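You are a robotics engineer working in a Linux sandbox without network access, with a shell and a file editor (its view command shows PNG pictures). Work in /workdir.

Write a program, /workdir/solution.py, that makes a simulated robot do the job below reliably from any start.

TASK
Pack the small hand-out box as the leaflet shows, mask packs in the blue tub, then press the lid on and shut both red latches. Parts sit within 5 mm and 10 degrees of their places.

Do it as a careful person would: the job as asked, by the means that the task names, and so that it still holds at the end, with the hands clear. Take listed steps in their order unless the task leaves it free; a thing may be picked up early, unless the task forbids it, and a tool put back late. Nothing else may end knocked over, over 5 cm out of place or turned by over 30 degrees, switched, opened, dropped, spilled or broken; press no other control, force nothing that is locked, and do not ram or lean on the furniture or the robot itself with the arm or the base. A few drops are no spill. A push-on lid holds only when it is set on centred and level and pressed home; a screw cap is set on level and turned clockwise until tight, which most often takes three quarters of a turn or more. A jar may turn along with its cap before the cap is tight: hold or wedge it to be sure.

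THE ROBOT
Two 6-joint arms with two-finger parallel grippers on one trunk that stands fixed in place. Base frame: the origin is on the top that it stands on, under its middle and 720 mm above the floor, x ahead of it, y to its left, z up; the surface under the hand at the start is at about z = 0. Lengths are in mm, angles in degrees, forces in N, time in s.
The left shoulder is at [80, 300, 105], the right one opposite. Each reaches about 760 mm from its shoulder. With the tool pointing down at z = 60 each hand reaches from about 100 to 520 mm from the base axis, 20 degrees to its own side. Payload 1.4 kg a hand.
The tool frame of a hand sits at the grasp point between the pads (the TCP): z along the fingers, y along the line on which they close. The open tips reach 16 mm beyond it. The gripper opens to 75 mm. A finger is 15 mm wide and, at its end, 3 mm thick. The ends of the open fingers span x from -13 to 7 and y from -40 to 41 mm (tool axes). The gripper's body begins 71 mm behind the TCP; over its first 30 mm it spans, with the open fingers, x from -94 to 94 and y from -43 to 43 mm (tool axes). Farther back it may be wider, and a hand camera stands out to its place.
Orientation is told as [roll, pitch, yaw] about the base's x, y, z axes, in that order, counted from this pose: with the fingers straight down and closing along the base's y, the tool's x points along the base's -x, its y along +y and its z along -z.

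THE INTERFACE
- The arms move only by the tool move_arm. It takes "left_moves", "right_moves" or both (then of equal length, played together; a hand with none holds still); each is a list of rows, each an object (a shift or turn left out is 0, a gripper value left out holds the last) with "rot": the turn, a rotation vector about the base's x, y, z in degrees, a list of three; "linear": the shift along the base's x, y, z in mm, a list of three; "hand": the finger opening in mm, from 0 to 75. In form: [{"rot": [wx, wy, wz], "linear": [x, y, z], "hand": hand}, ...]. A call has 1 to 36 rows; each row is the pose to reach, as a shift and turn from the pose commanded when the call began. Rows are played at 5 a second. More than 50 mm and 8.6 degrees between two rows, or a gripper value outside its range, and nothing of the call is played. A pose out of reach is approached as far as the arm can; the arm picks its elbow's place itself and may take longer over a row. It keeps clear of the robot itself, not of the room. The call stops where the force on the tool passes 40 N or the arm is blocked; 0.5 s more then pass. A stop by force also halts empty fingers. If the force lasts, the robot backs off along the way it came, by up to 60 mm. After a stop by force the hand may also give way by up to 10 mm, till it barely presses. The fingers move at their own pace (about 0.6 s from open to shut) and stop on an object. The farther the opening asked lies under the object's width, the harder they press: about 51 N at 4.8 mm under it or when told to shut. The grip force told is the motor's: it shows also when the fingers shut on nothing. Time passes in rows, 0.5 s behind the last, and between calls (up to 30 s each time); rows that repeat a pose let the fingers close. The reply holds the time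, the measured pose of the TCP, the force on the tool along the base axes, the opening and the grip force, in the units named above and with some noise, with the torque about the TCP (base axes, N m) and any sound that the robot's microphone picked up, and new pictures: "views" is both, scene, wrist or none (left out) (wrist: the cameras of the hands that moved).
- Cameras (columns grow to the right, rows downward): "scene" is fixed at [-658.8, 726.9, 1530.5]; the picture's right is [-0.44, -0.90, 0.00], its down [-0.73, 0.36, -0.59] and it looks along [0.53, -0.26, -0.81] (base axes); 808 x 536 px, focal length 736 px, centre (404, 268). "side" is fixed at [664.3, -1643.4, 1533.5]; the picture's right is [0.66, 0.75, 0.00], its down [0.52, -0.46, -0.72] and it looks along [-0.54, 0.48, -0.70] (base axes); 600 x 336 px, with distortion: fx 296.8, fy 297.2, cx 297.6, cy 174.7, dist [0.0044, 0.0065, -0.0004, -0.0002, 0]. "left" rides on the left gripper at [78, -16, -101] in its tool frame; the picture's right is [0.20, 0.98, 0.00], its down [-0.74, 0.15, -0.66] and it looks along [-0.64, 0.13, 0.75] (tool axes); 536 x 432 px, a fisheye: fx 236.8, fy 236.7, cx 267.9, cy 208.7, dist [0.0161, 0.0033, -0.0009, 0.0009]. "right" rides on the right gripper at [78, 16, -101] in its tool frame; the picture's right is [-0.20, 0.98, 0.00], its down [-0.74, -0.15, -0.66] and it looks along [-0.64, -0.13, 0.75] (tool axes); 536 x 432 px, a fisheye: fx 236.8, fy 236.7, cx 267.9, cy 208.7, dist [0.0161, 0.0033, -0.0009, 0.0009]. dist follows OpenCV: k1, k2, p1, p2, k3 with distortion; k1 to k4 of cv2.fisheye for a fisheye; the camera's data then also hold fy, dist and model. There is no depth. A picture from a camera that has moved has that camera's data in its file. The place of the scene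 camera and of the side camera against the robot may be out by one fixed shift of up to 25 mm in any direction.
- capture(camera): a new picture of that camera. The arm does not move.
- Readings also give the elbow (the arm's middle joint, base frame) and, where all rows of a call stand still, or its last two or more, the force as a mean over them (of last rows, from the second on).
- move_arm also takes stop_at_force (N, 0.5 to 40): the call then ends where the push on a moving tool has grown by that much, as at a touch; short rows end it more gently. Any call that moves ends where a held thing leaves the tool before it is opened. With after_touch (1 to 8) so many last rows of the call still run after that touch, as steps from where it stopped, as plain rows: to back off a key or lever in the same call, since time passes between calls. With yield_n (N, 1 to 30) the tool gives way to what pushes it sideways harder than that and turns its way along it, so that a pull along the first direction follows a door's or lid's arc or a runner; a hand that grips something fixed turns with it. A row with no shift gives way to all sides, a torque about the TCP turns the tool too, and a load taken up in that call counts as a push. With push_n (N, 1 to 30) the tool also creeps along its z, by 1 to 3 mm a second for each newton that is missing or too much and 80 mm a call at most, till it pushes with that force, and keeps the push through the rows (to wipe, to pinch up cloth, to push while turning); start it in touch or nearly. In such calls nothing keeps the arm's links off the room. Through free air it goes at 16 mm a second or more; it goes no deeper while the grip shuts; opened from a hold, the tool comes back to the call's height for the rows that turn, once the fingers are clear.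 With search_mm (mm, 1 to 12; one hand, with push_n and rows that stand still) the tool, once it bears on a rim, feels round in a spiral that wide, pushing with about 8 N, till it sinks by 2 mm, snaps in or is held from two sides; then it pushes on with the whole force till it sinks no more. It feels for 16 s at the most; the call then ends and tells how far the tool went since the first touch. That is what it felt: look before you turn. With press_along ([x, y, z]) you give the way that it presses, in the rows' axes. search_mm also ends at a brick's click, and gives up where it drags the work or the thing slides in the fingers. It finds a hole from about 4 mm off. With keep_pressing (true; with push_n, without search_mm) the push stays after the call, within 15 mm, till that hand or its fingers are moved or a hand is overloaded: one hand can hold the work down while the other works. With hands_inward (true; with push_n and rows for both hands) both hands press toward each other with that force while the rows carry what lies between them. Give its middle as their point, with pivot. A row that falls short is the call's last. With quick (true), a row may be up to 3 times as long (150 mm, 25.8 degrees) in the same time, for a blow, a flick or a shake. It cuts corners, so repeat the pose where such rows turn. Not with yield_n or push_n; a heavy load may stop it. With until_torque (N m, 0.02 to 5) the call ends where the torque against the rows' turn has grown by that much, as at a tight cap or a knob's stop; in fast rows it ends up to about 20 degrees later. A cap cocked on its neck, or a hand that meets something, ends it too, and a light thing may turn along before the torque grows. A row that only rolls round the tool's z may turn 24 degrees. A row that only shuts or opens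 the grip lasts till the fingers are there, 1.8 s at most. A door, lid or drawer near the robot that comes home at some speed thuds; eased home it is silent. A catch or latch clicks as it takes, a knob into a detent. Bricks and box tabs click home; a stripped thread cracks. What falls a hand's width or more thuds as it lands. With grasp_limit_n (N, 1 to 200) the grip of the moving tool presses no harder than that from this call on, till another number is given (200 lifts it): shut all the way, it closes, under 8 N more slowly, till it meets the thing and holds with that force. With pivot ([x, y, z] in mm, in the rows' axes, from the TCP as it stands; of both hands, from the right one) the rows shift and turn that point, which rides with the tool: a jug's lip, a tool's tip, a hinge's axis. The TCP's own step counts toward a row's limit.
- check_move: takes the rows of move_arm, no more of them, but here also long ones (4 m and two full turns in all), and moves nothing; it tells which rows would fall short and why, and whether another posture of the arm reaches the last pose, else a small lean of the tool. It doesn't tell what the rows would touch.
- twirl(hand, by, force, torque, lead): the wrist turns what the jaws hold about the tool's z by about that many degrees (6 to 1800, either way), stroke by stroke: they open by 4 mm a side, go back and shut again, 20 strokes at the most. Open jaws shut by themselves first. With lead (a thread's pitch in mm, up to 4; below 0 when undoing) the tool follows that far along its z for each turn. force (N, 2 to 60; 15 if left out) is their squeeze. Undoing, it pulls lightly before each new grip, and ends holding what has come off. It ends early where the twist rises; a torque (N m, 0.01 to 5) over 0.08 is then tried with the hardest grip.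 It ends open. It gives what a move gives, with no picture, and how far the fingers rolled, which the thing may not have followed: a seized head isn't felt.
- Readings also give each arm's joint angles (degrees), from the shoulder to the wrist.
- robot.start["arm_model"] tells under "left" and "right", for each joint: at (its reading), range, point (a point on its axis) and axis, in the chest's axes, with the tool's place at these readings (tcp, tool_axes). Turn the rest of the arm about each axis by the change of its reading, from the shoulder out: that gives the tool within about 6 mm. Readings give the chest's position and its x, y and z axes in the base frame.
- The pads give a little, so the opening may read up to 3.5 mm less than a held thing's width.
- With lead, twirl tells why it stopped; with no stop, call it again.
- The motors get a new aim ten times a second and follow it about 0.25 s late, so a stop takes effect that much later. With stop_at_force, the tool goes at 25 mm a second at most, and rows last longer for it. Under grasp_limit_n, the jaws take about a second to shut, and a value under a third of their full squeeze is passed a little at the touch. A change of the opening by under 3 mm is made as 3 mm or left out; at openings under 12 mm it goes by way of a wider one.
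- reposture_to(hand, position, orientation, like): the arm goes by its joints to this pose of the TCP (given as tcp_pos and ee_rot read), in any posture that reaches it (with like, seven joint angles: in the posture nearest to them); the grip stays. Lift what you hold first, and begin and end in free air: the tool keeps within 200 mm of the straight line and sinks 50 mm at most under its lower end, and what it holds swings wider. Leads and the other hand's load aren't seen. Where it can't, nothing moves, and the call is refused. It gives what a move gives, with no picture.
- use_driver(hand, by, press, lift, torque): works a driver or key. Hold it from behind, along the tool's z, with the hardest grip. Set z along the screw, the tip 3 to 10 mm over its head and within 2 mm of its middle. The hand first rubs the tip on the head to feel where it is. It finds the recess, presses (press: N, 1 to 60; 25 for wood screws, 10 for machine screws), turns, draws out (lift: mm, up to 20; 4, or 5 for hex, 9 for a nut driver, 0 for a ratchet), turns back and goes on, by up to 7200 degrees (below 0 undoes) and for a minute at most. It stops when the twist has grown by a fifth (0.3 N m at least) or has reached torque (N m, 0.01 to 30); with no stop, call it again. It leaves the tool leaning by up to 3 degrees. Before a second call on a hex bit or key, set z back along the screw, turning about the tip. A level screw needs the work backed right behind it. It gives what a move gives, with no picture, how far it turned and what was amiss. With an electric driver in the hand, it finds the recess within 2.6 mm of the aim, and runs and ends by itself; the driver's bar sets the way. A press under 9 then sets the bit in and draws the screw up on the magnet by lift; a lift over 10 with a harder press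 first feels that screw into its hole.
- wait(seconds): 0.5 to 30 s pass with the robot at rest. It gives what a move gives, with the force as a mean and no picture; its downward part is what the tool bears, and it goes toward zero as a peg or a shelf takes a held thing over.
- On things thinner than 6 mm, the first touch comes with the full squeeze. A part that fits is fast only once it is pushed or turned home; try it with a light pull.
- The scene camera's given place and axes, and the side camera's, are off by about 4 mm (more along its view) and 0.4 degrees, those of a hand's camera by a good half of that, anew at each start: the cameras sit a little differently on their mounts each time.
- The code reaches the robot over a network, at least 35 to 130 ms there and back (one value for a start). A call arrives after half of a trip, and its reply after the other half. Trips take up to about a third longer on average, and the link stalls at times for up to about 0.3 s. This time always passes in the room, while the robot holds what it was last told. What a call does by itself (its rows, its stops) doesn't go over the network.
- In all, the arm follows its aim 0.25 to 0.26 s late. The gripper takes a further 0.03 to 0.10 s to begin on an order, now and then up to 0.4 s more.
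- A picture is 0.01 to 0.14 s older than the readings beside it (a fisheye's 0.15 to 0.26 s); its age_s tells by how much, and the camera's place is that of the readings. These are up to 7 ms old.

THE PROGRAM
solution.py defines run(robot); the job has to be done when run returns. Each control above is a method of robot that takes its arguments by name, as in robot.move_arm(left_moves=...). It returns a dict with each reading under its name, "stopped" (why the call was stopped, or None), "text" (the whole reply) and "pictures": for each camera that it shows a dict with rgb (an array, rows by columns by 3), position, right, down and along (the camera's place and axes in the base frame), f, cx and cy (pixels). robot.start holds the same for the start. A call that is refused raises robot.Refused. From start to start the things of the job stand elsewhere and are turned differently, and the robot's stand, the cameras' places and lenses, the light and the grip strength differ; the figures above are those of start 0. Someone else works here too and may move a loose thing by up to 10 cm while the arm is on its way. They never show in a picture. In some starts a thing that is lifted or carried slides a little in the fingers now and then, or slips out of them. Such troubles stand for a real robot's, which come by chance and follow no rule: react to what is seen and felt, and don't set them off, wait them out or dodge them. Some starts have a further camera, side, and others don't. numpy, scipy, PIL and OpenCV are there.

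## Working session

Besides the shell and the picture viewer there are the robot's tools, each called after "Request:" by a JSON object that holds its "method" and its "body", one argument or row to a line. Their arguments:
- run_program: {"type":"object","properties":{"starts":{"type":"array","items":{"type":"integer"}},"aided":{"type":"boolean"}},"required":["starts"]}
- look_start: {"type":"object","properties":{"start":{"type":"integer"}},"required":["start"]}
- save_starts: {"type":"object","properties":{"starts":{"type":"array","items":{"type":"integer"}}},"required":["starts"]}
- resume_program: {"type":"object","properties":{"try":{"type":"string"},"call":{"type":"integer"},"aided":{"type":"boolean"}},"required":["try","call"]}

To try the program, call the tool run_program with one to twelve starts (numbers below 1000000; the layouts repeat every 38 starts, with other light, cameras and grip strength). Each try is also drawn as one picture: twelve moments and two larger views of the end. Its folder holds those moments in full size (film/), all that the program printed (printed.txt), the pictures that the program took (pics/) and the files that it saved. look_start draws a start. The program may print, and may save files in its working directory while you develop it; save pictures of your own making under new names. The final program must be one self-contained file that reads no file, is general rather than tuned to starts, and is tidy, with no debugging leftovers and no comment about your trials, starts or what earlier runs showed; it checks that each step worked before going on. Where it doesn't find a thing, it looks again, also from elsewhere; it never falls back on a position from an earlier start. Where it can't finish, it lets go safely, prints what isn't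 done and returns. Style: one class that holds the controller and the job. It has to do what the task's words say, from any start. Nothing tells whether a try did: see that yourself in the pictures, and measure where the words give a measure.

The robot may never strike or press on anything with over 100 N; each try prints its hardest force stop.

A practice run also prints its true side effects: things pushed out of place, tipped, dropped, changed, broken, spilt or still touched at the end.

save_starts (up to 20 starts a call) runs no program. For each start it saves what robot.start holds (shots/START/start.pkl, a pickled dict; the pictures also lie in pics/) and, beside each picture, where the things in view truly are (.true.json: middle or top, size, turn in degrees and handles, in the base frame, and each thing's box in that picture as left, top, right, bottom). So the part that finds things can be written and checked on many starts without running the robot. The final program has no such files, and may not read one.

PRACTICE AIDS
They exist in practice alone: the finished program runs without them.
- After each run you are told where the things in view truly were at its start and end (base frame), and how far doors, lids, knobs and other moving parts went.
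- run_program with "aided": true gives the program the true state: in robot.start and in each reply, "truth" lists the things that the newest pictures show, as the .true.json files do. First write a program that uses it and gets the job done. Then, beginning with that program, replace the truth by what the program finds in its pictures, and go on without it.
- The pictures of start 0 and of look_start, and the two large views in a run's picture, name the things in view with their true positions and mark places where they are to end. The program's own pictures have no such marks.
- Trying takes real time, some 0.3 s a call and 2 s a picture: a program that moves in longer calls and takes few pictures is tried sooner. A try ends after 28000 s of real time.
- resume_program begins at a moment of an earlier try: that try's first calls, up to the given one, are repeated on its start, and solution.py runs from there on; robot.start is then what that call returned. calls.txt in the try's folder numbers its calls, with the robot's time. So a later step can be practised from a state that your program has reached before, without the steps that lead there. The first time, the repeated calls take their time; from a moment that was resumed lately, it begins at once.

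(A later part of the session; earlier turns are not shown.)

Request:
{"method": "run_program", "body": {
  "starts": [138,139,140,141,142,143,144]
}}

```text
start 138: the program ran to its end; ended at 891 s after 319 calls; force stops 0; side effects: none; picture: runs/039_start138/film.png
truly, at the start (base frame, mm): hand-out box middle [277.0, 54.0, 38.0], turned -9.0 degrees; mask tub middle [602.0, 156.0, 22.0], turned -168.0 degrees; face mask pack middle [256.0, 272.0, 28.0], turned 169.0 degrees; pocket wipes pack middle [520.0, -31.0, 28.0], turned -30.0 degrees; pocket gel bottle middle [221.0, -119.0, 33.0], turned -69.0 degrees; face mask pack middle [330.0, 593.0, 28.0], turned -41.0 degrees; pocket wipes pack middle [499.0, -356.0, 28.0], turned 2.0 degrees; pocket gel bottle middle [449.0, -214.0, 33.0], turned -154.0 degrees; face mask pack middle [273.0, 358.0, 28.0], turned 25.0 degrees; pocket wipes pack middle [423.0, -461.0, 28.0], turned 165.0 degrees; pocket gel bottle middle [526.0, -221.0, 33.0], turned -14.0 degrees; face mask pack middle [167.0, 466.0, 28.0], turned -81.0 degrees; pocket wipes pack middle [322.0, -256.0, 28.0], turned 154.0 degrees; pocket gel bottle middle [245.0, -180.0, 33.0], turned -37.0 degrees; face mask pack middle [312.0, 500.0, 28.0], turned 36.0 degrees; pocket wipes pack middle [367.0, -337.0, 28.0], turned -170.0 degrees
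truly, at the end (base frame, mm): hand-out box middle [280.0, 52.0, 38.0], turned -10.0 degrees; mask tub middle [200.0, 67.0, 26.0], turned -10.0 degrees; face mask pack middle [199.0, 68.0, 36.0], turned 170.0 degrees; pocket wipes pack middle [324.0, 113.0, 32.0], turned -10.0 degrees; pocket gel bottle middle [377.0, -1.0, 37.0], turned -128.0 degrees; face mask pack middle [189.0, 0.0, 36.0], turned -10.0 degrees; pocket wipes pack middle [318.0, 80.0, 32.0], turned -10.0 degrees; pocket gel bottle middle [381.0, 34.0, 37.0], turned -90.0 degrees; face mask pack middle [207.0, 100.0, 36.0], turned -10.0 degrees; pocket wipes pack middle [312.0, 46.0, 32.0], turned 170.0 degrees; pocket gel bottle middle [387.0, 68.0, 37.0], turned 53.0 degrees; face mask pack middle [211.0, 134.0, 36.0], turned 169.0 degrees; pocket wipes pack middle [300.0, -20.0, 32.0], turned 170.0 degrees; pocket gel bottle middle [370.0, -34.0, 37.0], turned -84.0 degrees; face mask pack middle [194.0, 34.0, 36.0], turned -10.0 degrees; pocket wipes pack middle [306.0, 13.0, 32.0], turned 170.0 degrees
The box is packed and shut.

start 139: the program ran to its end; ended at 950 s after 325 calls; force stops 0; side effects: none; picture: runs/039_start139/film.png
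truly, at the start (base frame, mm): hand-out box middle [255.0, -111.0, 38.0], turned 177.0 degrees; mask tub middle [544.0, -31.0, 22.0], turned 175.0 degrees; face mask pack middle [427.0, 121.0, 28.0], turned -20.0 degrees; pocket wipes pack middle [488.0, -536.0, 28.0], turned -37.0 degrees; pocket gel bottle middle [534.0, -280.0, 33.0], turned 12.0 degrees; face mask pack middle [189.0, 130.0, 28.0], turned -86.0 degrees; pocket wipes pack middle [399.0, -305.0, 28.0], turned 97.0 degrees; pocket gel bottle middle [128.0, -484.0, 33.0], turned -154.0 degrees; face mask pack middle [275.0, 159.0, 28.0], turned 110.0 degrees; pocket wipes pack middle [495.0, -199.0, 28.0], turned 174.0 degrees; pocket gel bottle middle [468.0, -321.0, 33.0], turned 62.0 degrees; face mask pack middle [243.0, 274.0, 28.0], turned -126.0 degrees; pocket wipes pack middle [365.0, -465.0, 28.0], turned 72.0 degrees; pocket gel bottle middle [466.0, -617.0, 33.0], turned -137.0 degrees; face mask pack middle [162.0, 402.0, 28.0], turned -137.0 degrees; pocket wipes pack middle [231.0, -624.0, 28.0], turned 167.0 degrees
truly, at the end (base frame, mm): hand-out box middle [260.0, -115.0, 38.0], turned 166.0 degrees; mask tub middle [339.0, -135.0, 26.0], turned 166.0 degrees; face mask pack middle [346.0, -101.0, 36.0], turned -13.0 degrees; pocket wipes pack middle [246.0, -42.0, 32.0], turned -13.0 degrees; pocket gel bottle middle [175.0, -24.0, 37.0], turned 91.0 degrees; face mask pack middle [330.0, -169.0, 36.0], turned 166.0 degrees; pocket wipes pack middle [235.0, -75.0, 32.0], turned 167.0 degrees; pocket gel bottle middle [160.0, -92.0, 37.0], turned -93.0 degrees; face mask pack middle [338.0, -135.0, 36.0], turned -14.0 degrees; pocket wipes pack middle [213.0, -174.0,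 32.0], turned 167.0 degrees; pocket gel bottle middle [152.0, -125.0, 37.0], turned 49.0 degrees; face mask pack middle [355.0, -69.0, 36.0], turned 167.0 degrees; pocket wipes pack middle [229.0, -108.0, 32.0], turned 167.0 degrees; pocket gel bottle middle [143.0, -158.0, 37.0], turned -104.0 degrees; face mask pack middle [323.0, -202.0, 36.0], turned 167.0 degrees; pocket wipes pack middle [220.0, -141.0, 32.0], turned 167.0 degrees
The box is packed and shut.

start 140: the program ran to its end; ended at 870 s after 306 calls; force stops 0; side effects: none; picture: runs/039_start140/film.png
truly, at the start (base frame, mm): hand-out box middle [310.0, 71.0, 38.0], turned -103.0 degrees; mask tub middle [566.0, 160.0, 22.0], turned 32.0 degrees; face mask pack middle [382.0, 356.0, 28.0], turned 119.0 degrees; pocket wipes pack middle [196.0, -269.0, 28.0], turned 88.0 degrees; pocket gel bottle middle [322.0, -336.0, 33.0], turned 36.0 degrees; face mask pack middle [237.0, 310.0, 28.0], turned -172.0 degrees; pocket wipes pack middle [250.0, -177.0, 28.0], turned -168.0 degrees; pocket gel bottle middle [488.0, -49.0, 33.0], turned -29.0 degrees; face mask pack middle [176.0, 434.0, 28.0], turned 23.0 degrees; pocket wipes pack middle [331.0, -255.0, 28.0], turned -18.0 degrees; pocket gel bottle middle [539.0, -407.0, 33.0], turned 101.0 degrees; face mask pack middle [463.0, 638.0, 28.0], turned -164.0 degrees; pocket wipes pack middle [450.0, -249.0, 28.0], turned -81.0 degrees; pocket gel bottle middle [500.0, -106.0, 33.0], turned 66.0 degrees; face mask pack middle [369.0, 517.0, 28.0], turned -14.0 degrees; pocket wipes pack middle [298.0, -426.0, 28.0], turned 58.0 degrees
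truly, at the end (base frame, mm): hand-out box middle [308.0, 69.0, 38.0], turned -103.0 degrees; mask tub middle [324.0, 148.0, 26.0], turned 77.0 degrees; face mask pack middle [357.0, 140.0, 36.0], turned 77.0 degrees; pocket wipes pack middle [334.0, 31.0, 32.0], turned 77.0 degrees; pocket gel bottle middle [218.0, -16.0, 37.0], turned 115.0 degrees; face mask pack middle [324.0, 147.0, 36.0], turned 77.0 degrees; pocket wipes pack middle [267.0, 42.0, 32.0], turned -103.0 degrees; pocket gel bottle middle [318.0, -38.0, 37.0], turned 19.0 degrees; face mask pack middle [291.0, 156.0, 36.0], turned -103.0 degrees; pocket wipes pack middle [299.0, 35.0, 32.0], turned 77.0 degrees; pocket gel bottle middle [352.0, -46.0, 37.0], turned 179.0 degrees; face mask pack middle [390.0, 134.0, 36.0], turned 77.0 degrees; pocket wipes pack middle [366.0, 20.0, 32.0], turned 77.0 degrees; pocket gel bottle middle [284.0, -30.0, 37.0], turned 113.0 degrees; face mask pack middle [258.0, 165.0, 36.0], turned -103.0 degrees; pocket wipes pack middle [234.0, 50.0, 32.0], turned 77.0 degrees
The box is packed and shut.

start 141: the program ran to its end; ended at 919 s after 315 calls; force stops 0; side effects: none; picture: runs/039_start141/film.png
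truly, at the start (base frame, mm): hand-out box middle [318.0, 226.0, 38.0], turned -89.0 degrees; mask tub middle [522.0, 267.0, 22.0], turned -5.0 degrees; face mask pack middle [340.0, 436.0, 28.0], turned -3.0 degrees; pocket wipes pack middle [472.0, 10.0, 28.0], turned -87.0 degrees; pocket gel bottle middle [511.0, -84.0, 33.0], turned 23.0 degrees; face mask pack middle [384.0, 675.0, 28.0], turned -148.0 degrees; pocket wipes pack middle [259.0, -54.0, 28.0], turned 40.0 degrees; pocket gel bottle middle [407.0, -224.0, 33.0], turned 59.0 degrees; face mask pack middle [191.0, 686.0, 28.0], turned 158.0 degrees; pocket wipes pack middle [389.0, -129.0, 28.0], turned -34.0 degrees; pocket gel bottle middle [251.0, -160.0, 33.0], turned 25.0 degrees; face mask pack middle [483.0, 435.0, 28.0], turned 11.0 degrees; pocket wipes pack middle [500.0, -313.0, 28.0], turned -77.0 degrees; pocket gel bottle middle [345.0, -44.0, 33.0], turned -147.0 degrees; face mask pack middle [123.0, 488.0, 28.0], turned -97.0 degrees; pocket wipes pack middle [283.0, -294.0, 28.0], turned -113.0 degrees
truly, at the end (base frame, mm): hand-out box middle [317.0, 229.0, 38.0], turned -89.0 degrees; mask tub middle [313.0, 308.0, 26.0], turned 91.0 degrees; face mask pack middle [244.0, 306.0, 36.0], turned -89.0 degrees; pocket wipes pack middle [317.0, 198.0, 32.0], turned -89.0 degrees; pocket gel bottle middle [388.0, 129.0, 37.0], turned 70.0 degrees; face mask pack middle [380.0, 308.0, 36.0], turned 91.0 degrees; pocket wipes pack middle [284.0, 197.0, 32.0], turned 91.0 degrees; pocket gel bottle middle [354.0, 127.0, 37.0], turned 116.0 degrees; face mask pack middle [278.0, 308.0, 36.0], turned -89.0 degrees; pocket wipes pack middle [351.0, 198.0, 32.0], turned -89.0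 degrees; pocket gel bottle middle [250.0, 125.0, 37.0], turned 73.0 degrees; face mask pack middle [346.0, 308.0, 36.0], turned -89.0 degrees; pocket wipes pack middle [386.0, 199.0, 32.0], turned 91.0 degrees; pocket gel bottle middle [285.0, 125.0, 37.0], turned -179.0 degrees; face mask pack middle [312.0, 308.0, 36.0], turned 91.0 degrees; pocket wipes pack middle [251.0, 193.0, 32.0], turned -89.0 degrees
The box is packed and shut.

start 142: the program ran to its end; ended at 853 s after 292 calls; force stops 0; side effects: none; picture: runs/039_start142/film.png
truly, at the start (base frame, mm): hand-out box middle [224.0, 83.0, 38.0], turned 87.0 degrees; mask tub middle [512.0, 179.0, 22.0], turned 14.0 degrees; face mask pack middle [243.0, 356.0, 28.0], turned -74.0 degrees; pocket wipes pack middle [498.0, -126.0, 28.0], turned 93.0 degrees; pocket gel bottle middle [275.0, -139.0, 33.0], turned 172.0 degrees; face mask pack middle [239.0, 432.0, 28.0], turned 0.0 degrees; pocket wipes pack middle [339.0, -391.0, 28.0], turned -114.0 degrees; pocket gel bottle middle [437.0, 28.0, 33.0], turned -170.0 degrees; face mask pack middle [195.0, 576.0, 28.0], turned -14.0 degrees; pocket wipes pack middle [410.0, -333.0, 28.0], turned -98.0 degrees; pocket gel bottle middle [442.0, -146.0, 33.0], turned 41.0 degrees; face mask pack middle [118.0, 421.0, 28.0], turned -56.0 degrees; pocket wipes pack middle [270.0, -246.0, 28.0], turned 167.0 degrees; pocket gel bottle middle [333.0, -182.0, 33.0], turned -96.0 degrees; face mask pack middle [200.0, 660.0, 28.0], turned -159.0 degrees; pocket wipes pack middle [175.0, -338.0, 28.0], turned 42.0 degrees
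truly, at the end (base frame, mm): hand-out box middle [221.0, 79.0, 38.0], turned 87.0 degrees; mask tub middle [216.0, -4.0, 26.0], turned -93.0 degrees; face mask pack middle [147.0, -1.0, 36.0], turned 87.0 degrees; pocket wipes pack middle [155.0, 114.0, 32.0], turned 87.0 degrees; pocket gel bottle middle [295.0, 179.0, 37.0], turned -133.0 degrees; face mask pack middle [283.0, -8.0, 36.0], turned -93.0 degrees; pocket wipes pack middle [222.0, 110.0, 32.0], turned -93.0 degrees; pocket gel bottle middle [226.0, 183.0, 37.0], turned -140.0 degrees; face mask pack middle [250.0, -5.0, 36.0], turned -93.0 degrees; pocket wipes pack middle [256.0, 109.0, 32.0], turned -93.0 degrees; pocket gel bottle middle [159.0, 185.0, 37.0], turned 99.0 degrees; face mask pack middle [215.0, -6.0, 36.0], turned 87.0 degrees; pocket wipes pack middle [188.0, 113.0, 32.0], turned -93.0 degrees; pocket gel bottle middle [193.0, 182.0, 37.0], turned -52.0 degrees; face mask pack middle [183.0, -2.0, 36.0], turned 87.0 degrees; pocket wipes pack middle [291.0, 107.0, 32.0], turned 88.0 degrees
The box is packed and shut.

start 143: the program ran to its end; ended at 848 s after 289 calls; force stops 0; side effects: none; picture: runs/039_start143/film.png
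truly, at the start (base frame, mm): hand-out box middle [260.0, 90.0, 38.0], turned 92.0 degrees; mask tub middle [537.0, 124.0, 22.0], turned 41.0 degrees; face mask pack middle [337.0, 308.0, 28.0], turned -161.0 degrees; pocket wipes pack middle [249.0, -438.0, 28.0], turned 7.0 degrees; pocket gel bottle middle [449.0, -104.0, 33.0], turned -111.0 degrees; face mask pack middle [329.0, 368.0, 28.0], turned -11.0 degrees; pocket wipes pack middle [380.0, -159.0, 28.0], turned 65.0 degrees; pocket gel bottle middle [447.0, -232.0, 33.0], turned 139.0 degrees; face mask pack middle [250.0, 445.0, 28.0], turned 15.0 degrees; pocket wipes pack middle [369.0, -362.0, 28.0], turned -32.0 degrees; pocket gel bottle middle [524.0, -303.0, 33.0], turned 140.0 degrees; face mask pack middle [258.0, 530.0, 28.0], turned 16.0 degrees; pocket wipes pack middle [179.0, -149.0, 28.0], turned -49.0 degrees; pocket gel bottle middle [260.0, -158.0, 33.0], turned -27.0 degrees; face mask pack middle [334.0, 631.0, 28.0], turned 141.0 degrees; pocket wipes pack middle [169.0, -340.0, 28.0], turned -113.0 degrees
truly, at the end (base frame, mm): hand-out box middle [258.0, 88.0, 38.0], turned 92.0 degrees; mask tub middle [258.0, 7.0, 26.0], turned 93.0 degrees; face mask pack middle [223.0, 4.0, 36.0], turned 93.0 degrees; pocket wipes pack middle [188.0, 116.0, 32.0], turned 92.0 degrees; pocket gel bottle middle [186.0, 187.0, 37.0], turned -48.0 degrees; face mask pack middle [291.0, 9.0, 36.0], turned -87.0 degrees; pocket wipes pack middle [290.0, 120.0, 32.0], turned 92.0 degrees; pocket gel bottle middle [254.0, 192.0, 37.0], turned -145.0 degrees; face mask pack middle [257.0, 6.0, 36.0], turned -87.0 degrees; pocket wipes pack middle [257.0, 119.0, 32.0], turned 92.0 degrees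; pocket gel bottle middle [321.0, 195.0, 37.0], turned -137.0 degrees; face mask pack middle [191.0, 3.0, 36.0], turned -87.0 degrees; pocket wipes pack middle [222.0, 117.0, 32.0], turned -87.0 degrees; pocket gel bottle middle [288.0, 191.0, 37.0], turned -53.0 degrees; face mask pack middle [326.0, 12.0, 36.0], turned 94.0 degrees; pocket wipes pack middle [324.0, 121.0, 32.0], turned -88.0 degrees
The box is packed and shut.

start 144: the program ran to its end; ended at 1012 s after 346 calls; force stops 0; side effects: none; picture: runs/039_start144/film.png
truly, at the start (base frame, mm): hand-out box middle [286.0, 101.0, 38.0], turned -89.0 degrees; mask tub middle [527.0, 132.0, 22.0], turned 28.0 degrees; face mask pack middle [388.0, 320.0, 28.0], turned 170.0 degrees; pocket wipes pack middle [507.0, -113.0, 28.0], turned 84.0 degrees; pocket gel bottle middle [509.0, -233.0, 33.0], turned 169.0 degrees; face mask pack middle [326.0, 382.0, 28.0], turned 5.0 degrees; pocket wipes pack middle [408.0, -136.0, 28.0], turned -93.0 degrees; pocket gel bottle middle [145.0, -110.0, 33.0], turned 150.0 degrees; face mask pack middle [245.0, 337.0, 28.0], turned -7.0 degrees; pocket wipes pack middle [516.0, -408.0, 28.0], turned 40.0 degrees; pocket gel bottle middle [415.0, -258.0, 33.0], turned -65.0 degrees; face mask pack middle [181.0, 500.0, 28.0], turned 57.0 degrees; pocket wipes pack middle [311.0, -316.0, 28.0], turned 10.0 degrees; pocket gel bottle middle [456.0, -309.0, 33.0], turned 165.0 degrees; face mask pack middle [350.0, 575.0, 28.0], turned 41.0 degrees; pocket wipes pack middle [267.0, -464.0, 28.0], turned 31.0 degrees
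truly, at the end (base frame, mm): hand-out box middle [286.0, 111.0, 38.0], turned -88.0 degrees; mask tub middle [282.0, 191.0, 26.0], turned 92.0 degrees; face mask pack middle [315.0, 192.0, 36.0], turned 92.0 degrees; pocket wipes pack middle [321.0, 81.0, 32.0], turned 91.0 degrees; pocket gel bottle middle [324.0, 11.0, 37.0], turned 157.0 degrees; face mask pack middle [281.0, 189.0, 36.0], turned -88.0 degrees; pocket wipes pack middle [219.0, 74.0, 32.0], turned -89.0 degrees; pocket gel bottle middle [256.0, 7.0, 37.0], turned 138.0 degrees; face mask pack middle [213.0, 188.0, 36.0], turned -88.0 degrees; pocket wipes pack middle [287.0, 80.0, 32.0], turned 92.0 degrees; pocket gel bottle middle [221.0, 6.0, 37.0], turned 13.0 degrees; face mask pack middle [247.0, 189.0, 36.0], turned -88.0 degrees; pocket wipes pack middle [253.0, 75.0, 32.0], turned 92.0 degrees; pocket gel bottle middle [291.0, 7.0, 37.0], turned 171.0 degrees; face mask pack middle [349.0, 192.0, 36.0], turned -88.0 degrees; pocket wipes pack middle [355.0, 82.0, 32.0], turned 92.0 degrees
Setback: a wipes slipped out of the fingers
Setback: a lid slipped out of the fingers
The box is packed and shut.
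```

```bash
cd /workdir; ls runs | tail -8; ls runs/039_start144 runs/039_start144/film; cat runs/039_start144/printed.txt
```

```text
038_start137
039_start138
039_start139
039_start140
039_start141
039_start142
039_start143
039_start144
runs/039_start144:
calls.txt
film
film.png
pics
printed.txt
solution.py

runs/039_start144/film:
00_0s.png
01_42s.png
02_82s.png
03_121s.png
04_173s.png
05_242s.png
06_305s.png
07_429s.png
08_597s.png
09_780s.png
10_867s.png
11_1012s.png
Setback: a wipes slipped out of the fingers
Setback: a lid slipped out of the fingers
The box is packed and shut.
```

View /workdir/runs/039_start144/film.png

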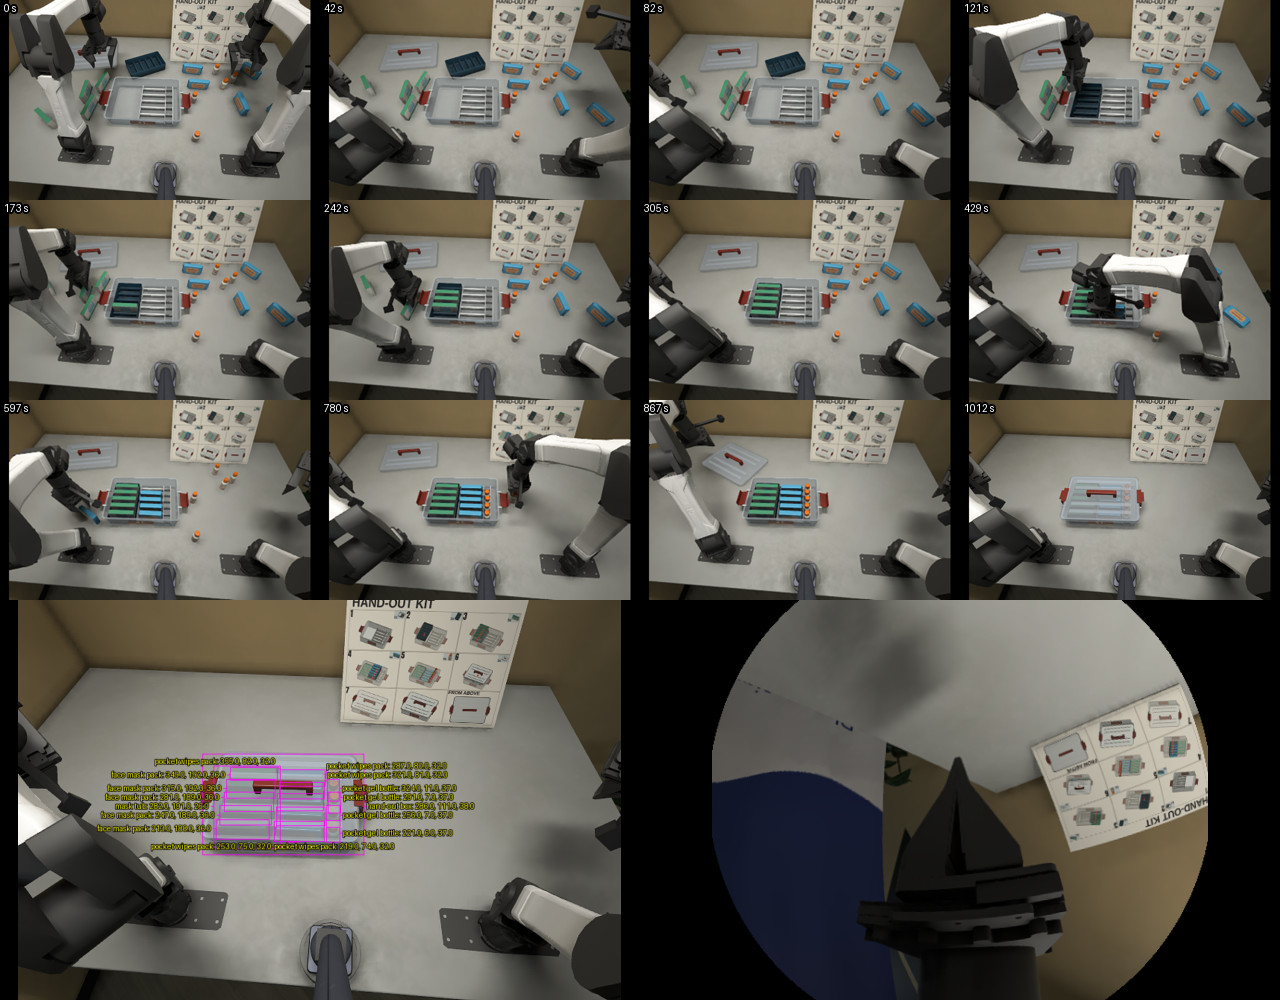

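```bash
cd /workdir; cat > dev/ends.py <<'E'
import sys,glob,cv2,numpy as np
run=sys.argv[1]
tiles=[]
for d in sorted(glob.glob(f'/workdir/runs/{run}_start*')):
    f=sorted(glob.glob(d+'/film/*.png'))
    im=cv2.imread(f[-1])
    hsv=cv2.cvtColor(im,cv2.COLOR_BGR2HSV)
    b,g,r=[im[...,k].astype(int) for k in range(3)]
    m=((r>1.9*g)&(r>1.9*b)&(r>55)).astype(np.uint8)
    n,lab,st,cen=cv2.connectedComponentsWithStats(m)
    big=[i for i in range(1,n) if st[i,4]>60]
    big=sorted(big,key=lambda i:-st[i,4])[:3]
    c=np.median(cen[big],0) if big else np.array(im.shape[1::-1])/2
    w,h=150,105
    pad=cv2.copyMakeBorder(im,h,h,w,w,cv2.BORDER_CONSTANT)
    t=pad[int(c[1]):int(c[1])+2*h,int(c[0]):int(c[0])+2*w]
    t=cv2.resize(t,None,fx=1.6,fy=1.6,interpolation=cv2.INTER_CUBIC)
    cv2.putText(t,d.split('start')[-1],(5,20),0,.7,(0,255,255),2)
    tiles.append(t)
while len(tiles)%3: tiles.append(np.zeros_like(tiles[0]))
cv2.imwrite('/workdir/dev/v/ends.png',np.vstack([np.hstack(tiles[i:i+3]) for i in range(0,len(tiles),3)]))
E
mkdir -p dev/v; python3 dev/ends.py 039; python3 -c "
import cv2;print(cv2.imread('/workdir/runs/039_start144/film/11_1012s.png').shape)"
```

```text
(400, 640, 3)
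```

View /workdir/dev/v/ends.png

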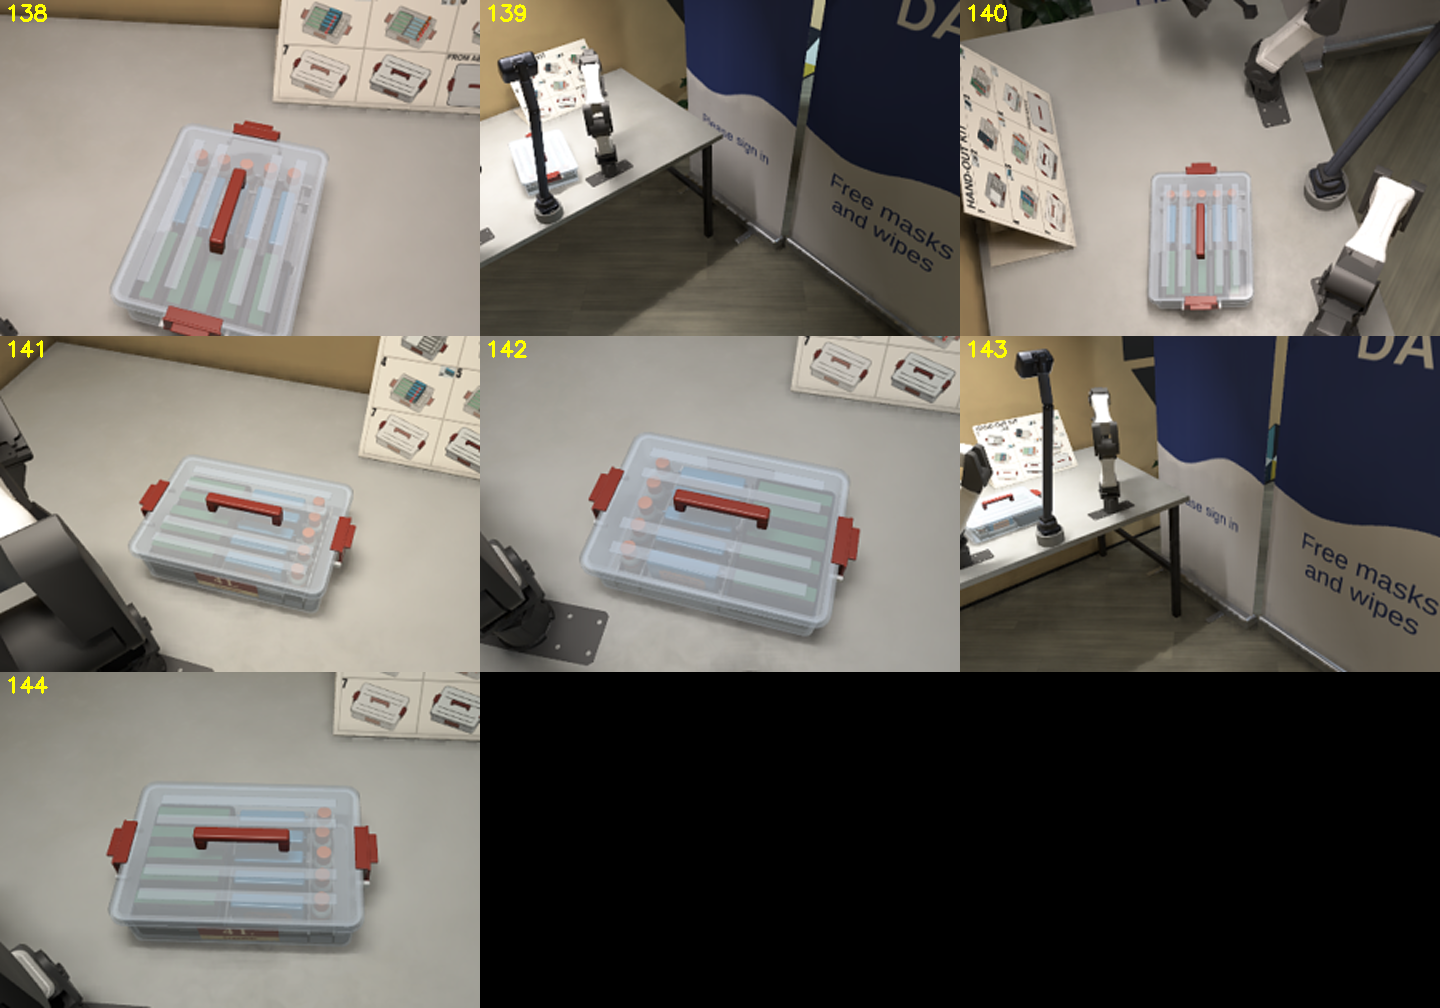

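```bash
cd /workdir; sed -n 1655,2020p solution.py
```

```text
# Poses to look over the table from, as polar() takes them.
VIEWS = [(-15, 330, 300, -28, 100), (-55, 330, 300, -28, 100), (-50, 260, 165, 0, 0), (-45, 330, 300, -28, -100),
         (-10, 330, 300, -28, -100), (0, 230, 260, -25, 0)]
VIEWS = {'left': [(65, 300, 290, -27, 100), (25, 300, 290, -27, 100)] + VIEWS + [(35, 160, 160, -3, 40)],
         'right': [(5, 300, 290, -27, 100)] + VIEWS + [(10, 160, 160, -3, 40)]}
VIEWS = {hand: [polar(hand, *view) for view in views] for hand, views in VIEWS.items()}
# Where an idle hand waits: drawn in, or reaching out when the other hand works near the arms' feet.
PARK = {'left': [(50, 160, 230, -27, 0), (40, 330, 230, -27, 0)], 'right': [(28, 160, 230, -27, 0), (22, 330, 230, -27, 0)]}
# So many steps may be spent on each part of the job, and so often may an arm find no way.
PATIENCE, HINDRANCES = 16, 3


class Setback(Exception):
    """A step can't be taken to its end. The next one starts from what is known then."""


def paced(poses, speed):
    """The way along the poses, in steps that start and end gently."""
    steps = np.array([gap(b, a) for a, b in zip(poses, poses[1:])])
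    lengths = np.maximum(norm(steps[:, :3] * (1, 1, 1.7)) / 46, norm(steps[:, 3:]) / 8) / speed + 1e-6
    run, n = np.r_[0, np.cumsum(lengths)], 1
    while True:
        rates = np.minimum(np.minimum(np.arange(1, n + 1) / 3, np.arange(n, 0, -1) / 4), 1)
        if rates.sum() >= run[-1]:
            break
        n += 1
    ends = np.cumsum(rates) * run[-1] / rates.sum()
    return poses[:1] + [nudge(poses[k], steps[k] * (s - run[k]) / lengths[k]) for s, k in zip(ends, np.searchsorted(run[1:-1], ends))]


def stepped(poses):
    """The poses after the first, with more between them where a step is too long for one row."""
    rows = []
    for a, b in zip(poses, poses[1:]):
        d = gap(b, a)
        n = int(max(norm(d[:3]) / 48, norm(d[3:]) / 8.2)) + 1
        rows += [nudge(a, d * k / n) for k in range(1, n + 1)]
    return rows


class Packer:
    """Drives the arms and does the job."""

    def __init__(self, robot):
        self.robot, self.reply = robot, robot.start
        self.scene = Planner(robot.start)
        self.slack = {hand: np.zeros(6) for hand in SIDE}
        self.parked, self.heard, self.last_seen, self.hindrances = {}, set(), None, 0
        self.home, self.astray, self.unlatched = None, False, list(turns('lid'))

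    # ------------------------------------------------------------ moving

    def read(self, hand):
        return read_pose(self.reply, hand)

    def tool(self, hand):
        """Where a tool really is."""
        return nudge(self.scene.true_pose(hand, ik(hand, self.read(hand))), self.slack[hand])

    def reading(self, hand, T):
        """What a tool's pose reads when it really is at T."""
        return fk(hand, np.clip(self.scene.joints_for(hand, nudge(T, -self.slack[hand])), LOW, HIGH))

    def width(self, hand):
        return self.reply[hand + '_width']

    def held(self, hand):
        return next((thing for thing in self.scene.things if thing.holder == hand and thing.grip), None)

    def bulk(self, hand):
        """Points on a hand and on its load."""
        thing, points = self.held(hand), hand_points(self.width(hand))
        return np.vstack([points, thing_points(thing, thing.T) + (0, 0, 0, 20 * thing.knocked)]) if thing else points

    def force(self, hand):
        return np.array(self.reply.get(hand + '_mean force', self.reply[hand + '_ft_force']))

    def touch(self, hand):
        """The growth of force that tells a touch: the straighter the elbow, the more of the joints' friction shows as force."""
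        return float(6.4 / max(np.sin(np.radians(ik(hand, self.read(hand))[2] - 14)), 0.4))

    def play(self, hand, poses, width=None, look=False, **stops):
        """Sends an arm along poses, given as it reads them; the first stands for where it is. Tells whether it got through."""
        base, poses = poses[0], stepped(poses + poses[-1:] * (3 if look else 0))
        self.parked.pop(hand, None)
        while poses:
            rows = np.array([gap(T, base) for T in poses[:36]])
            rows = rows[np.cumsum(norm(rows[:, 3:]) > 170) == 0]
            moves = [dict(linear=row[:3].tolist(), rot=row[3:].tolist()) for row in rows]
            if width is not None:
                moves[0]['hand'] = float(np.clip(width, 0, 75))
            base, poses = poses[len(rows) - 1], poses[len(rows):]
            self.reply = self.robot.move_arm(**{hand + '_moves': moves}, views='wrist' if look and not poses else 'none', **stops)
            self.heard.update(re.findall(r'\w+', ' '.join(re.findall('heard:.*', self.reply['text']))))
            short = self.reply['stopped'] or 'out of reach' in self.reply['text']
            self.mind_load(hand)
            if short:
                return False
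        return True

    def mind_load(self, hand):
        """Checks that the fingers still have their load. If not, it is to be looked for."""
        thing = self.held(hand)
        if thing and 'left the tool' in (self.reply['stopped'] or ''):
            self.reply = self.robot.wait(seconds=1)
        if thing and self.width(hand) < 0.45 * thing.grip.thickness:
            self.forget(thing, self.tool(hand))
            raise Setback(f'a {thing.kind} slipped out of the fingers')

    def go(self, hand, way, speed=1.0, width=None, look=False, wind=False):
        """Takes a tool through true poses. With wind, the wrist ends turning the way that it will turn when the hand goes down,
        so that its friction doesn't hold it back then."""
        poses, ending = [self.read(hand)] + [self.reading(hand, T) for T in way], []
        if wind:
            q = ik(hand, poses.pop())
            first, *ending = [fk(hand, q + np.eye(6)[3] * share * min(4, HIGH[3] - q[3])) for share in (1, 0.6, 0.2, 0)]
            poses.append(first)
        return self.play(hand, paced(poses, speed) + ending, width, look)

    def travel(self, hand, goal, width=None, look=False, wind=False):
        """Goes over the things on the table to a pose."""
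        for stops in range(3):
            way = self.scene.route(hand, self.tool(hand), self.scene.eased(hand, goal), self.bulk(hand), stops)
            if self.go(hand, way[1:], 1.0, width, look, wind) or norm(gap(self.tool(hand), way[-1])) < 25:
                return
            if 'other arm' not in self.reply['text']:
                self.lift(hand, 30)
            elif other(hand) in self.parked:
                self.park(other(hand), not self.parked[other(hand)])
            else:
                self.swing_out(other(hand))
        self.hindrances += 1
        raise Setback(f'the {hand} arm is hindered')

    def swing_out(self, hand):
        """Turns a whole arm about its foot, away from the other one."""
        q = ik(hand, self.tool(hand))
        way = [fk(hand, q - np.eye(6)[0] * angle) for angle in np.linspace(0, np.clip(q[0] + 20, 5, 40), 6)[1:]]
        self.go(hand, [self.scene.aloft(hand, T, self.bulk(hand)) for T in way])

    def lift(self, hand, rise, look=False):
        """Goes straight up, at least until the hand is clear of all on the table."""
        self.go(hand, self.scene.climb(hand, self.tool(hand), self.bulk(hand), rise)[1:], look=look)

    def sink(self, hand, goal):
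        """Goes down to a pose near by, for a picture from there."""
        self.glide(hand, self.scene.eased(hand, goal), 10, look=True, gently=8)

    def glide(self, hand, goal, pace=6.0, look=False, gently=None):
        """Goes straight to a pose near by. With gently, it stops at that much more than a touch."""
        start = self.read(hand)
        d = gap(self.reading(hand, goal), start)
        n = int(max(norm(d[:3]) / pace, norm(d[3:]) / 4)) + 4
        rates = np.minimum(np.minimum(np.arange(1, n + 1), np.arange(n, 0, -1)), 4)
        shares = np.r_[0, np.cumsum(rates) / rates.sum(), 1]
        stops = {} if gently is None else dict(stop_at_force=self.touch(hand) + gently)
        return self.play(hand, [nudge(start, d * share) for share in shares], look=look, **stops)

    def line_up(self, hand, goal, height, within):
        """Creeps down from a height until the tool is right over goal(0). Joints that keep moving one way trail least."""
        for rise in height - np.arange(0, 7, 2):
            free = self.glide(hand, goal(rise), 2, gently=8)
            off = gap(self.tool(hand), goal(rise))
            if not free or norm(off[:2]) < within and norm(off[3:]) < within:
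                break

    def wiggle(self, hand, radius):
        """Rubs round in two circles, twisting a little and bearing down lightly."""
        start = self.read(hand)
        swell = [(a, radius * min(a / 120, 1, (720 - a) / 120)) for a in range(0, 721, 40)]
        self.play(hand, [start] + [nudge(start, np.r_[r * rz(a)[:2, 0], -4, 0, 0, r * rz(1.5 * a)[1, 0] / 4]) for a, r in swell])

    def press(self, hand, slant, rest, sound):
        """Presses down ever harder, and sideways by the share slant, until a sound is heard. rest is the force read in free air.
        The command leads by as much as the joints give, so that the fingertips stay where they are."""
        start = lead = self.read(hand)
        q = ik(hand, start)
        points, axes, tool = chain(hand, q)
        levers = np.cross(axes, apply(tool, (0, 0, TIP)) - points) / 1000
        felt = deeper = 0
        for force in (7, 11, 15, 19, 23, 27, 30, 32):
            if sound in self.heard or norm(self.force(hand)) > 33 or start[2, 3] - self.read(hand)[2, 3] > 18:
                break
            push = slant * np.clip(felt + 2, 0, force) - UP * force
            d = gap(raised(fk(hand, q + np.degrees(levers @ push / STIFFNESS)), -deeper), lead)
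            if not self.play(hand, [nudge(lead, d * share) for share in (0, 0.3, 0.7, 1, 1, 1)]):
                return
            lead, felt = nudge(lead, d), (self.force(hand) - rest)[2]
            deeper += np.clip((force - felt) / 4, -2, 2)
        self.play(hand, paced([lead, start], 0.3))

    def fingers(self, hand, width, **limit):
        self.play(hand, [self.read(hand)] * 3, width, **limit)

    def park(self, hand, reaching=False):
        if self.parked.get(hand) != reaching:
            self.travel(hand, polar(hand, *PARK[hand][reaching]))
            self.parked[hand] = reaching

    # ------------------------------------------------------------ looking

    def shot(self, hand):
        if hand not in self.reply['pictures']:
            self.play(hand, [self.read(hand)], look=True)
        return self.scene.shot(hand, self.reply)

    def look(self, hand, unsure=None, wanted=None):
        """Brings the estimate up to date from a hand's picture. Things that are plainly gone from their places are forgotten,
        and so is the wanted one if it doesn't show."""
        shot = self.shot(hand)
        lost = self.scene.follow(shot, unsure)
        self.slack[hand] = shot.slack
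        if lost.get(self.scene.kit()[0], 0) > 60:
            self.astray = True
            raise Setback('the box is not where it was')
        for thing, size in lost.items():
            if thing not in self.scene.kit() and (thing is wanted or size > 50):
                self.forget(thing, thing.T)
        if wanted in lost:
            raise Setback(f'the {wanted.kind} is not where it was')

    def forget(self, thing, T):
        self.last_seen = T[:3, 3]
        self.scene.remove(thing)

    def scan(self, hand, views):
        """Pictures from each of some poses."""
        self.park(other(hand))
        shots = []
        for view in views:
            self.travel(hand, view, 0, look=True)
            shots.append(self.shot(hand))
            if self.scene.things and not self.astray:
                self.look(hand)
        return shots

    def survey(self):
        """Finds all the things, and how the arms and cameras differ from their readings."""
        scene = self.scene
        shots = self.scan('left', VIEWS['left']) + self.scan('right', VIEWS['right'])
        box = scene.add('box', np.eye(4), (1, 1, 0.3, 0.1, 0.1, 1))
        if not scene.find_box(shots):
            scene.remove(box)
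            raise Setback('the box was not found')
        scene.find_wall(shots)
        for kind in COUNTS:
            scene.find(shots, kind)
        tips = [scene.add('fingers', np.eye(4), np.full(6, 0.3)) for _ in SIDE]
        for thing, hand in zip(tips, SIDE):
            thing.holder = hand
        scene.fit(shots, scene.things, (6, 4, 3, 3))
        for thing in tips:
            scene.remove(thing)

    def sweep(self, spot):
        """Takes picture after picture of the table, beginning round a spot. Yields the latest few."""
        def distance(choice):
            hand, T = choice
            ray = T[:3, :3] @ (-0.35, 0, 1)
            return norm((T[:3, 3] - ray * T[2, 3] / ray[2] - spot)[:2]) + 100 * (hand in self.parked)

        shots = []
        for hand, view in sorted([(hand, view) for hand in SIDE for view in VIEWS[hand]], key=distance):
            shots += self.scan(hand, [view])
            if len(shots) > 1:
                yield shots[-4:]

    def lacking(self):
        return [kind for kind in ORDER if len(self.all(kind)) < COUNTS[kind]]

    def search(self):
        """Looks for one of the things that are missing, first near where one was last seen, and then at it from close by."""
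        spot = (300, 0, 0) if self.last_seen is None else self.last_seen
        for shots in self.sweep(spot):
            for kind in self.lacking():
                T = self.scene.spot(shots, kind)
                if T is None:
                    continue
                close = self.scan(*self.scene.viewpoints(apply(T, MIDDLE[kind])))
                T = self.scene.spot(close, kind)
                if T is not None:
                    self.scene.enter(close, kind, T)
                    return
        self.last_seen = None
        raise Setback('not found: ' + ', '.join(self.lacking()))

    def find_kit(self):
        """Looks for the box, open or closed, after it has been moved."""
        scene, was = self.scene, self.scene.kit()[0]
        for shots in self.sweep(was.T[:3, 3]):
            if scene.find_box(shots) if was.kind == 'box' else scene.find_closed(shots):
                self.astray = False
                return
        raise Setback('the box was not found')

    # ------------------------------------------------------------ carrying

    def all(self, kind):
        return self.scene.all(kind)

    def loose(self, kind):
        return [thing for thing in self.all(kind) if not thing.packed]

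    def container(self, kind):
        return self.all(PLACES[kind][0])[0]

    def vacant(self, kind):
        """The places of a kind that are to be filled next: a row grows from its first thing on."""
        places = [self.container(kind).T @ T for T in PLACES[kind][1]]
        away = [min([norm(t.T[:2, 3] - T[:2, 3]) for t in self.all(kind) if t.packed], default=34) for T in places]
        free = [(a, T) for a, T in zip(away, places) if a > 17]
        return [T for a, T in free if a < min(a for a, _ in free) + 17]

    def nearest_place(self, kind, T):
        places = self.container(kind).T @ np.array([place @ S for place in PLACES[kind][1] for S in turns(kind)])
        return min(places, key=lambda place: norm(gap(T, place)))

    def misfit(self, thing, T):
        """How far a thing at T is from its nearest place: the shift of its middle, and the turn in degrees."""
        middle, place = pose(MIDDLE[thing.kind]), self.nearest_place(thing.kind, T)
        off = gap(T @ middle, place @ middle)
        return off[:3], norm(off[3:5] if thing.kind == 'bottle' else off[3:])

    def reach(self, carry):
        """Brings the open hand round a thing: down from above, or straight on to one that the other hand holds out.
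        Tells whether it got there."""
        hand, thing, grip, scene = carry.hand, carry.thing, carry.grip, self.scene
        thing.T, held_out = thing.T @ carry.turn, self.held(other(hand))
        if not held_out:
            self.park(other(hand))

        def goal(back):
            T = thing.T @ grip.leaned(carry.lean)
            return pose(back * (-T[:3, 2] if held_out else unit(UP - T[:3, 1] * T[2, 1]))) @ T

        opening = scene.opening(thing, grip, carry.lean)
        clear = thing.top() - apply(thing.T, grip.at)[2] + grip.depth + 8
        self.travel(hand, scene.aloft(hand, goal(clear), hand_points(opening)), opening, look=True, wind=True)
        scene.doubt(thing, (4, 4, 0.1, 0.1, 0.1, 3))
        self.look(hand, wanted=thing)
        self.sink(hand, goal(clear + 6))
        scene.doubt(thing, (1, 1, 0.1, 0.1, 0.1, 0.5))
        self.look(hand, wanted=thing)
        self.line_up(hand, goal, clear, 2.2)
        for _ in range(3):
            self.glide(hand, goal(0), 5, gently=2)
            off = gap(self.tool(hand), goal(0))
            if norm(off[:2]) < 3 and -4.5 < off[2] < 2.5:
                return True
        self.glide(hand, goal(clear), 10)
        return False

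    def take(self, carry):
        """Picks a thing up. Tells whether the hand has it."""
        hand, thing, grip = carry.hand, carry.thing, carry.grip
        if not self.reach(carry):
            return False
        self.fingers(hand, 0, grasp_limit_n=SQUEEZE[thing.kind])
        if not -6 < self.width(hand) - grip.thickness < 4 + abs(carry.lean) / 5:
            self.fingers(hand, self.scene.opening(thing, grip, carry.lean))
            self.lift(hand, 35)
            self.forget(thing, thing.T)
            return False
        self.scene.grasp(thing, hand, self.tool(hand), grip)
        return True
```

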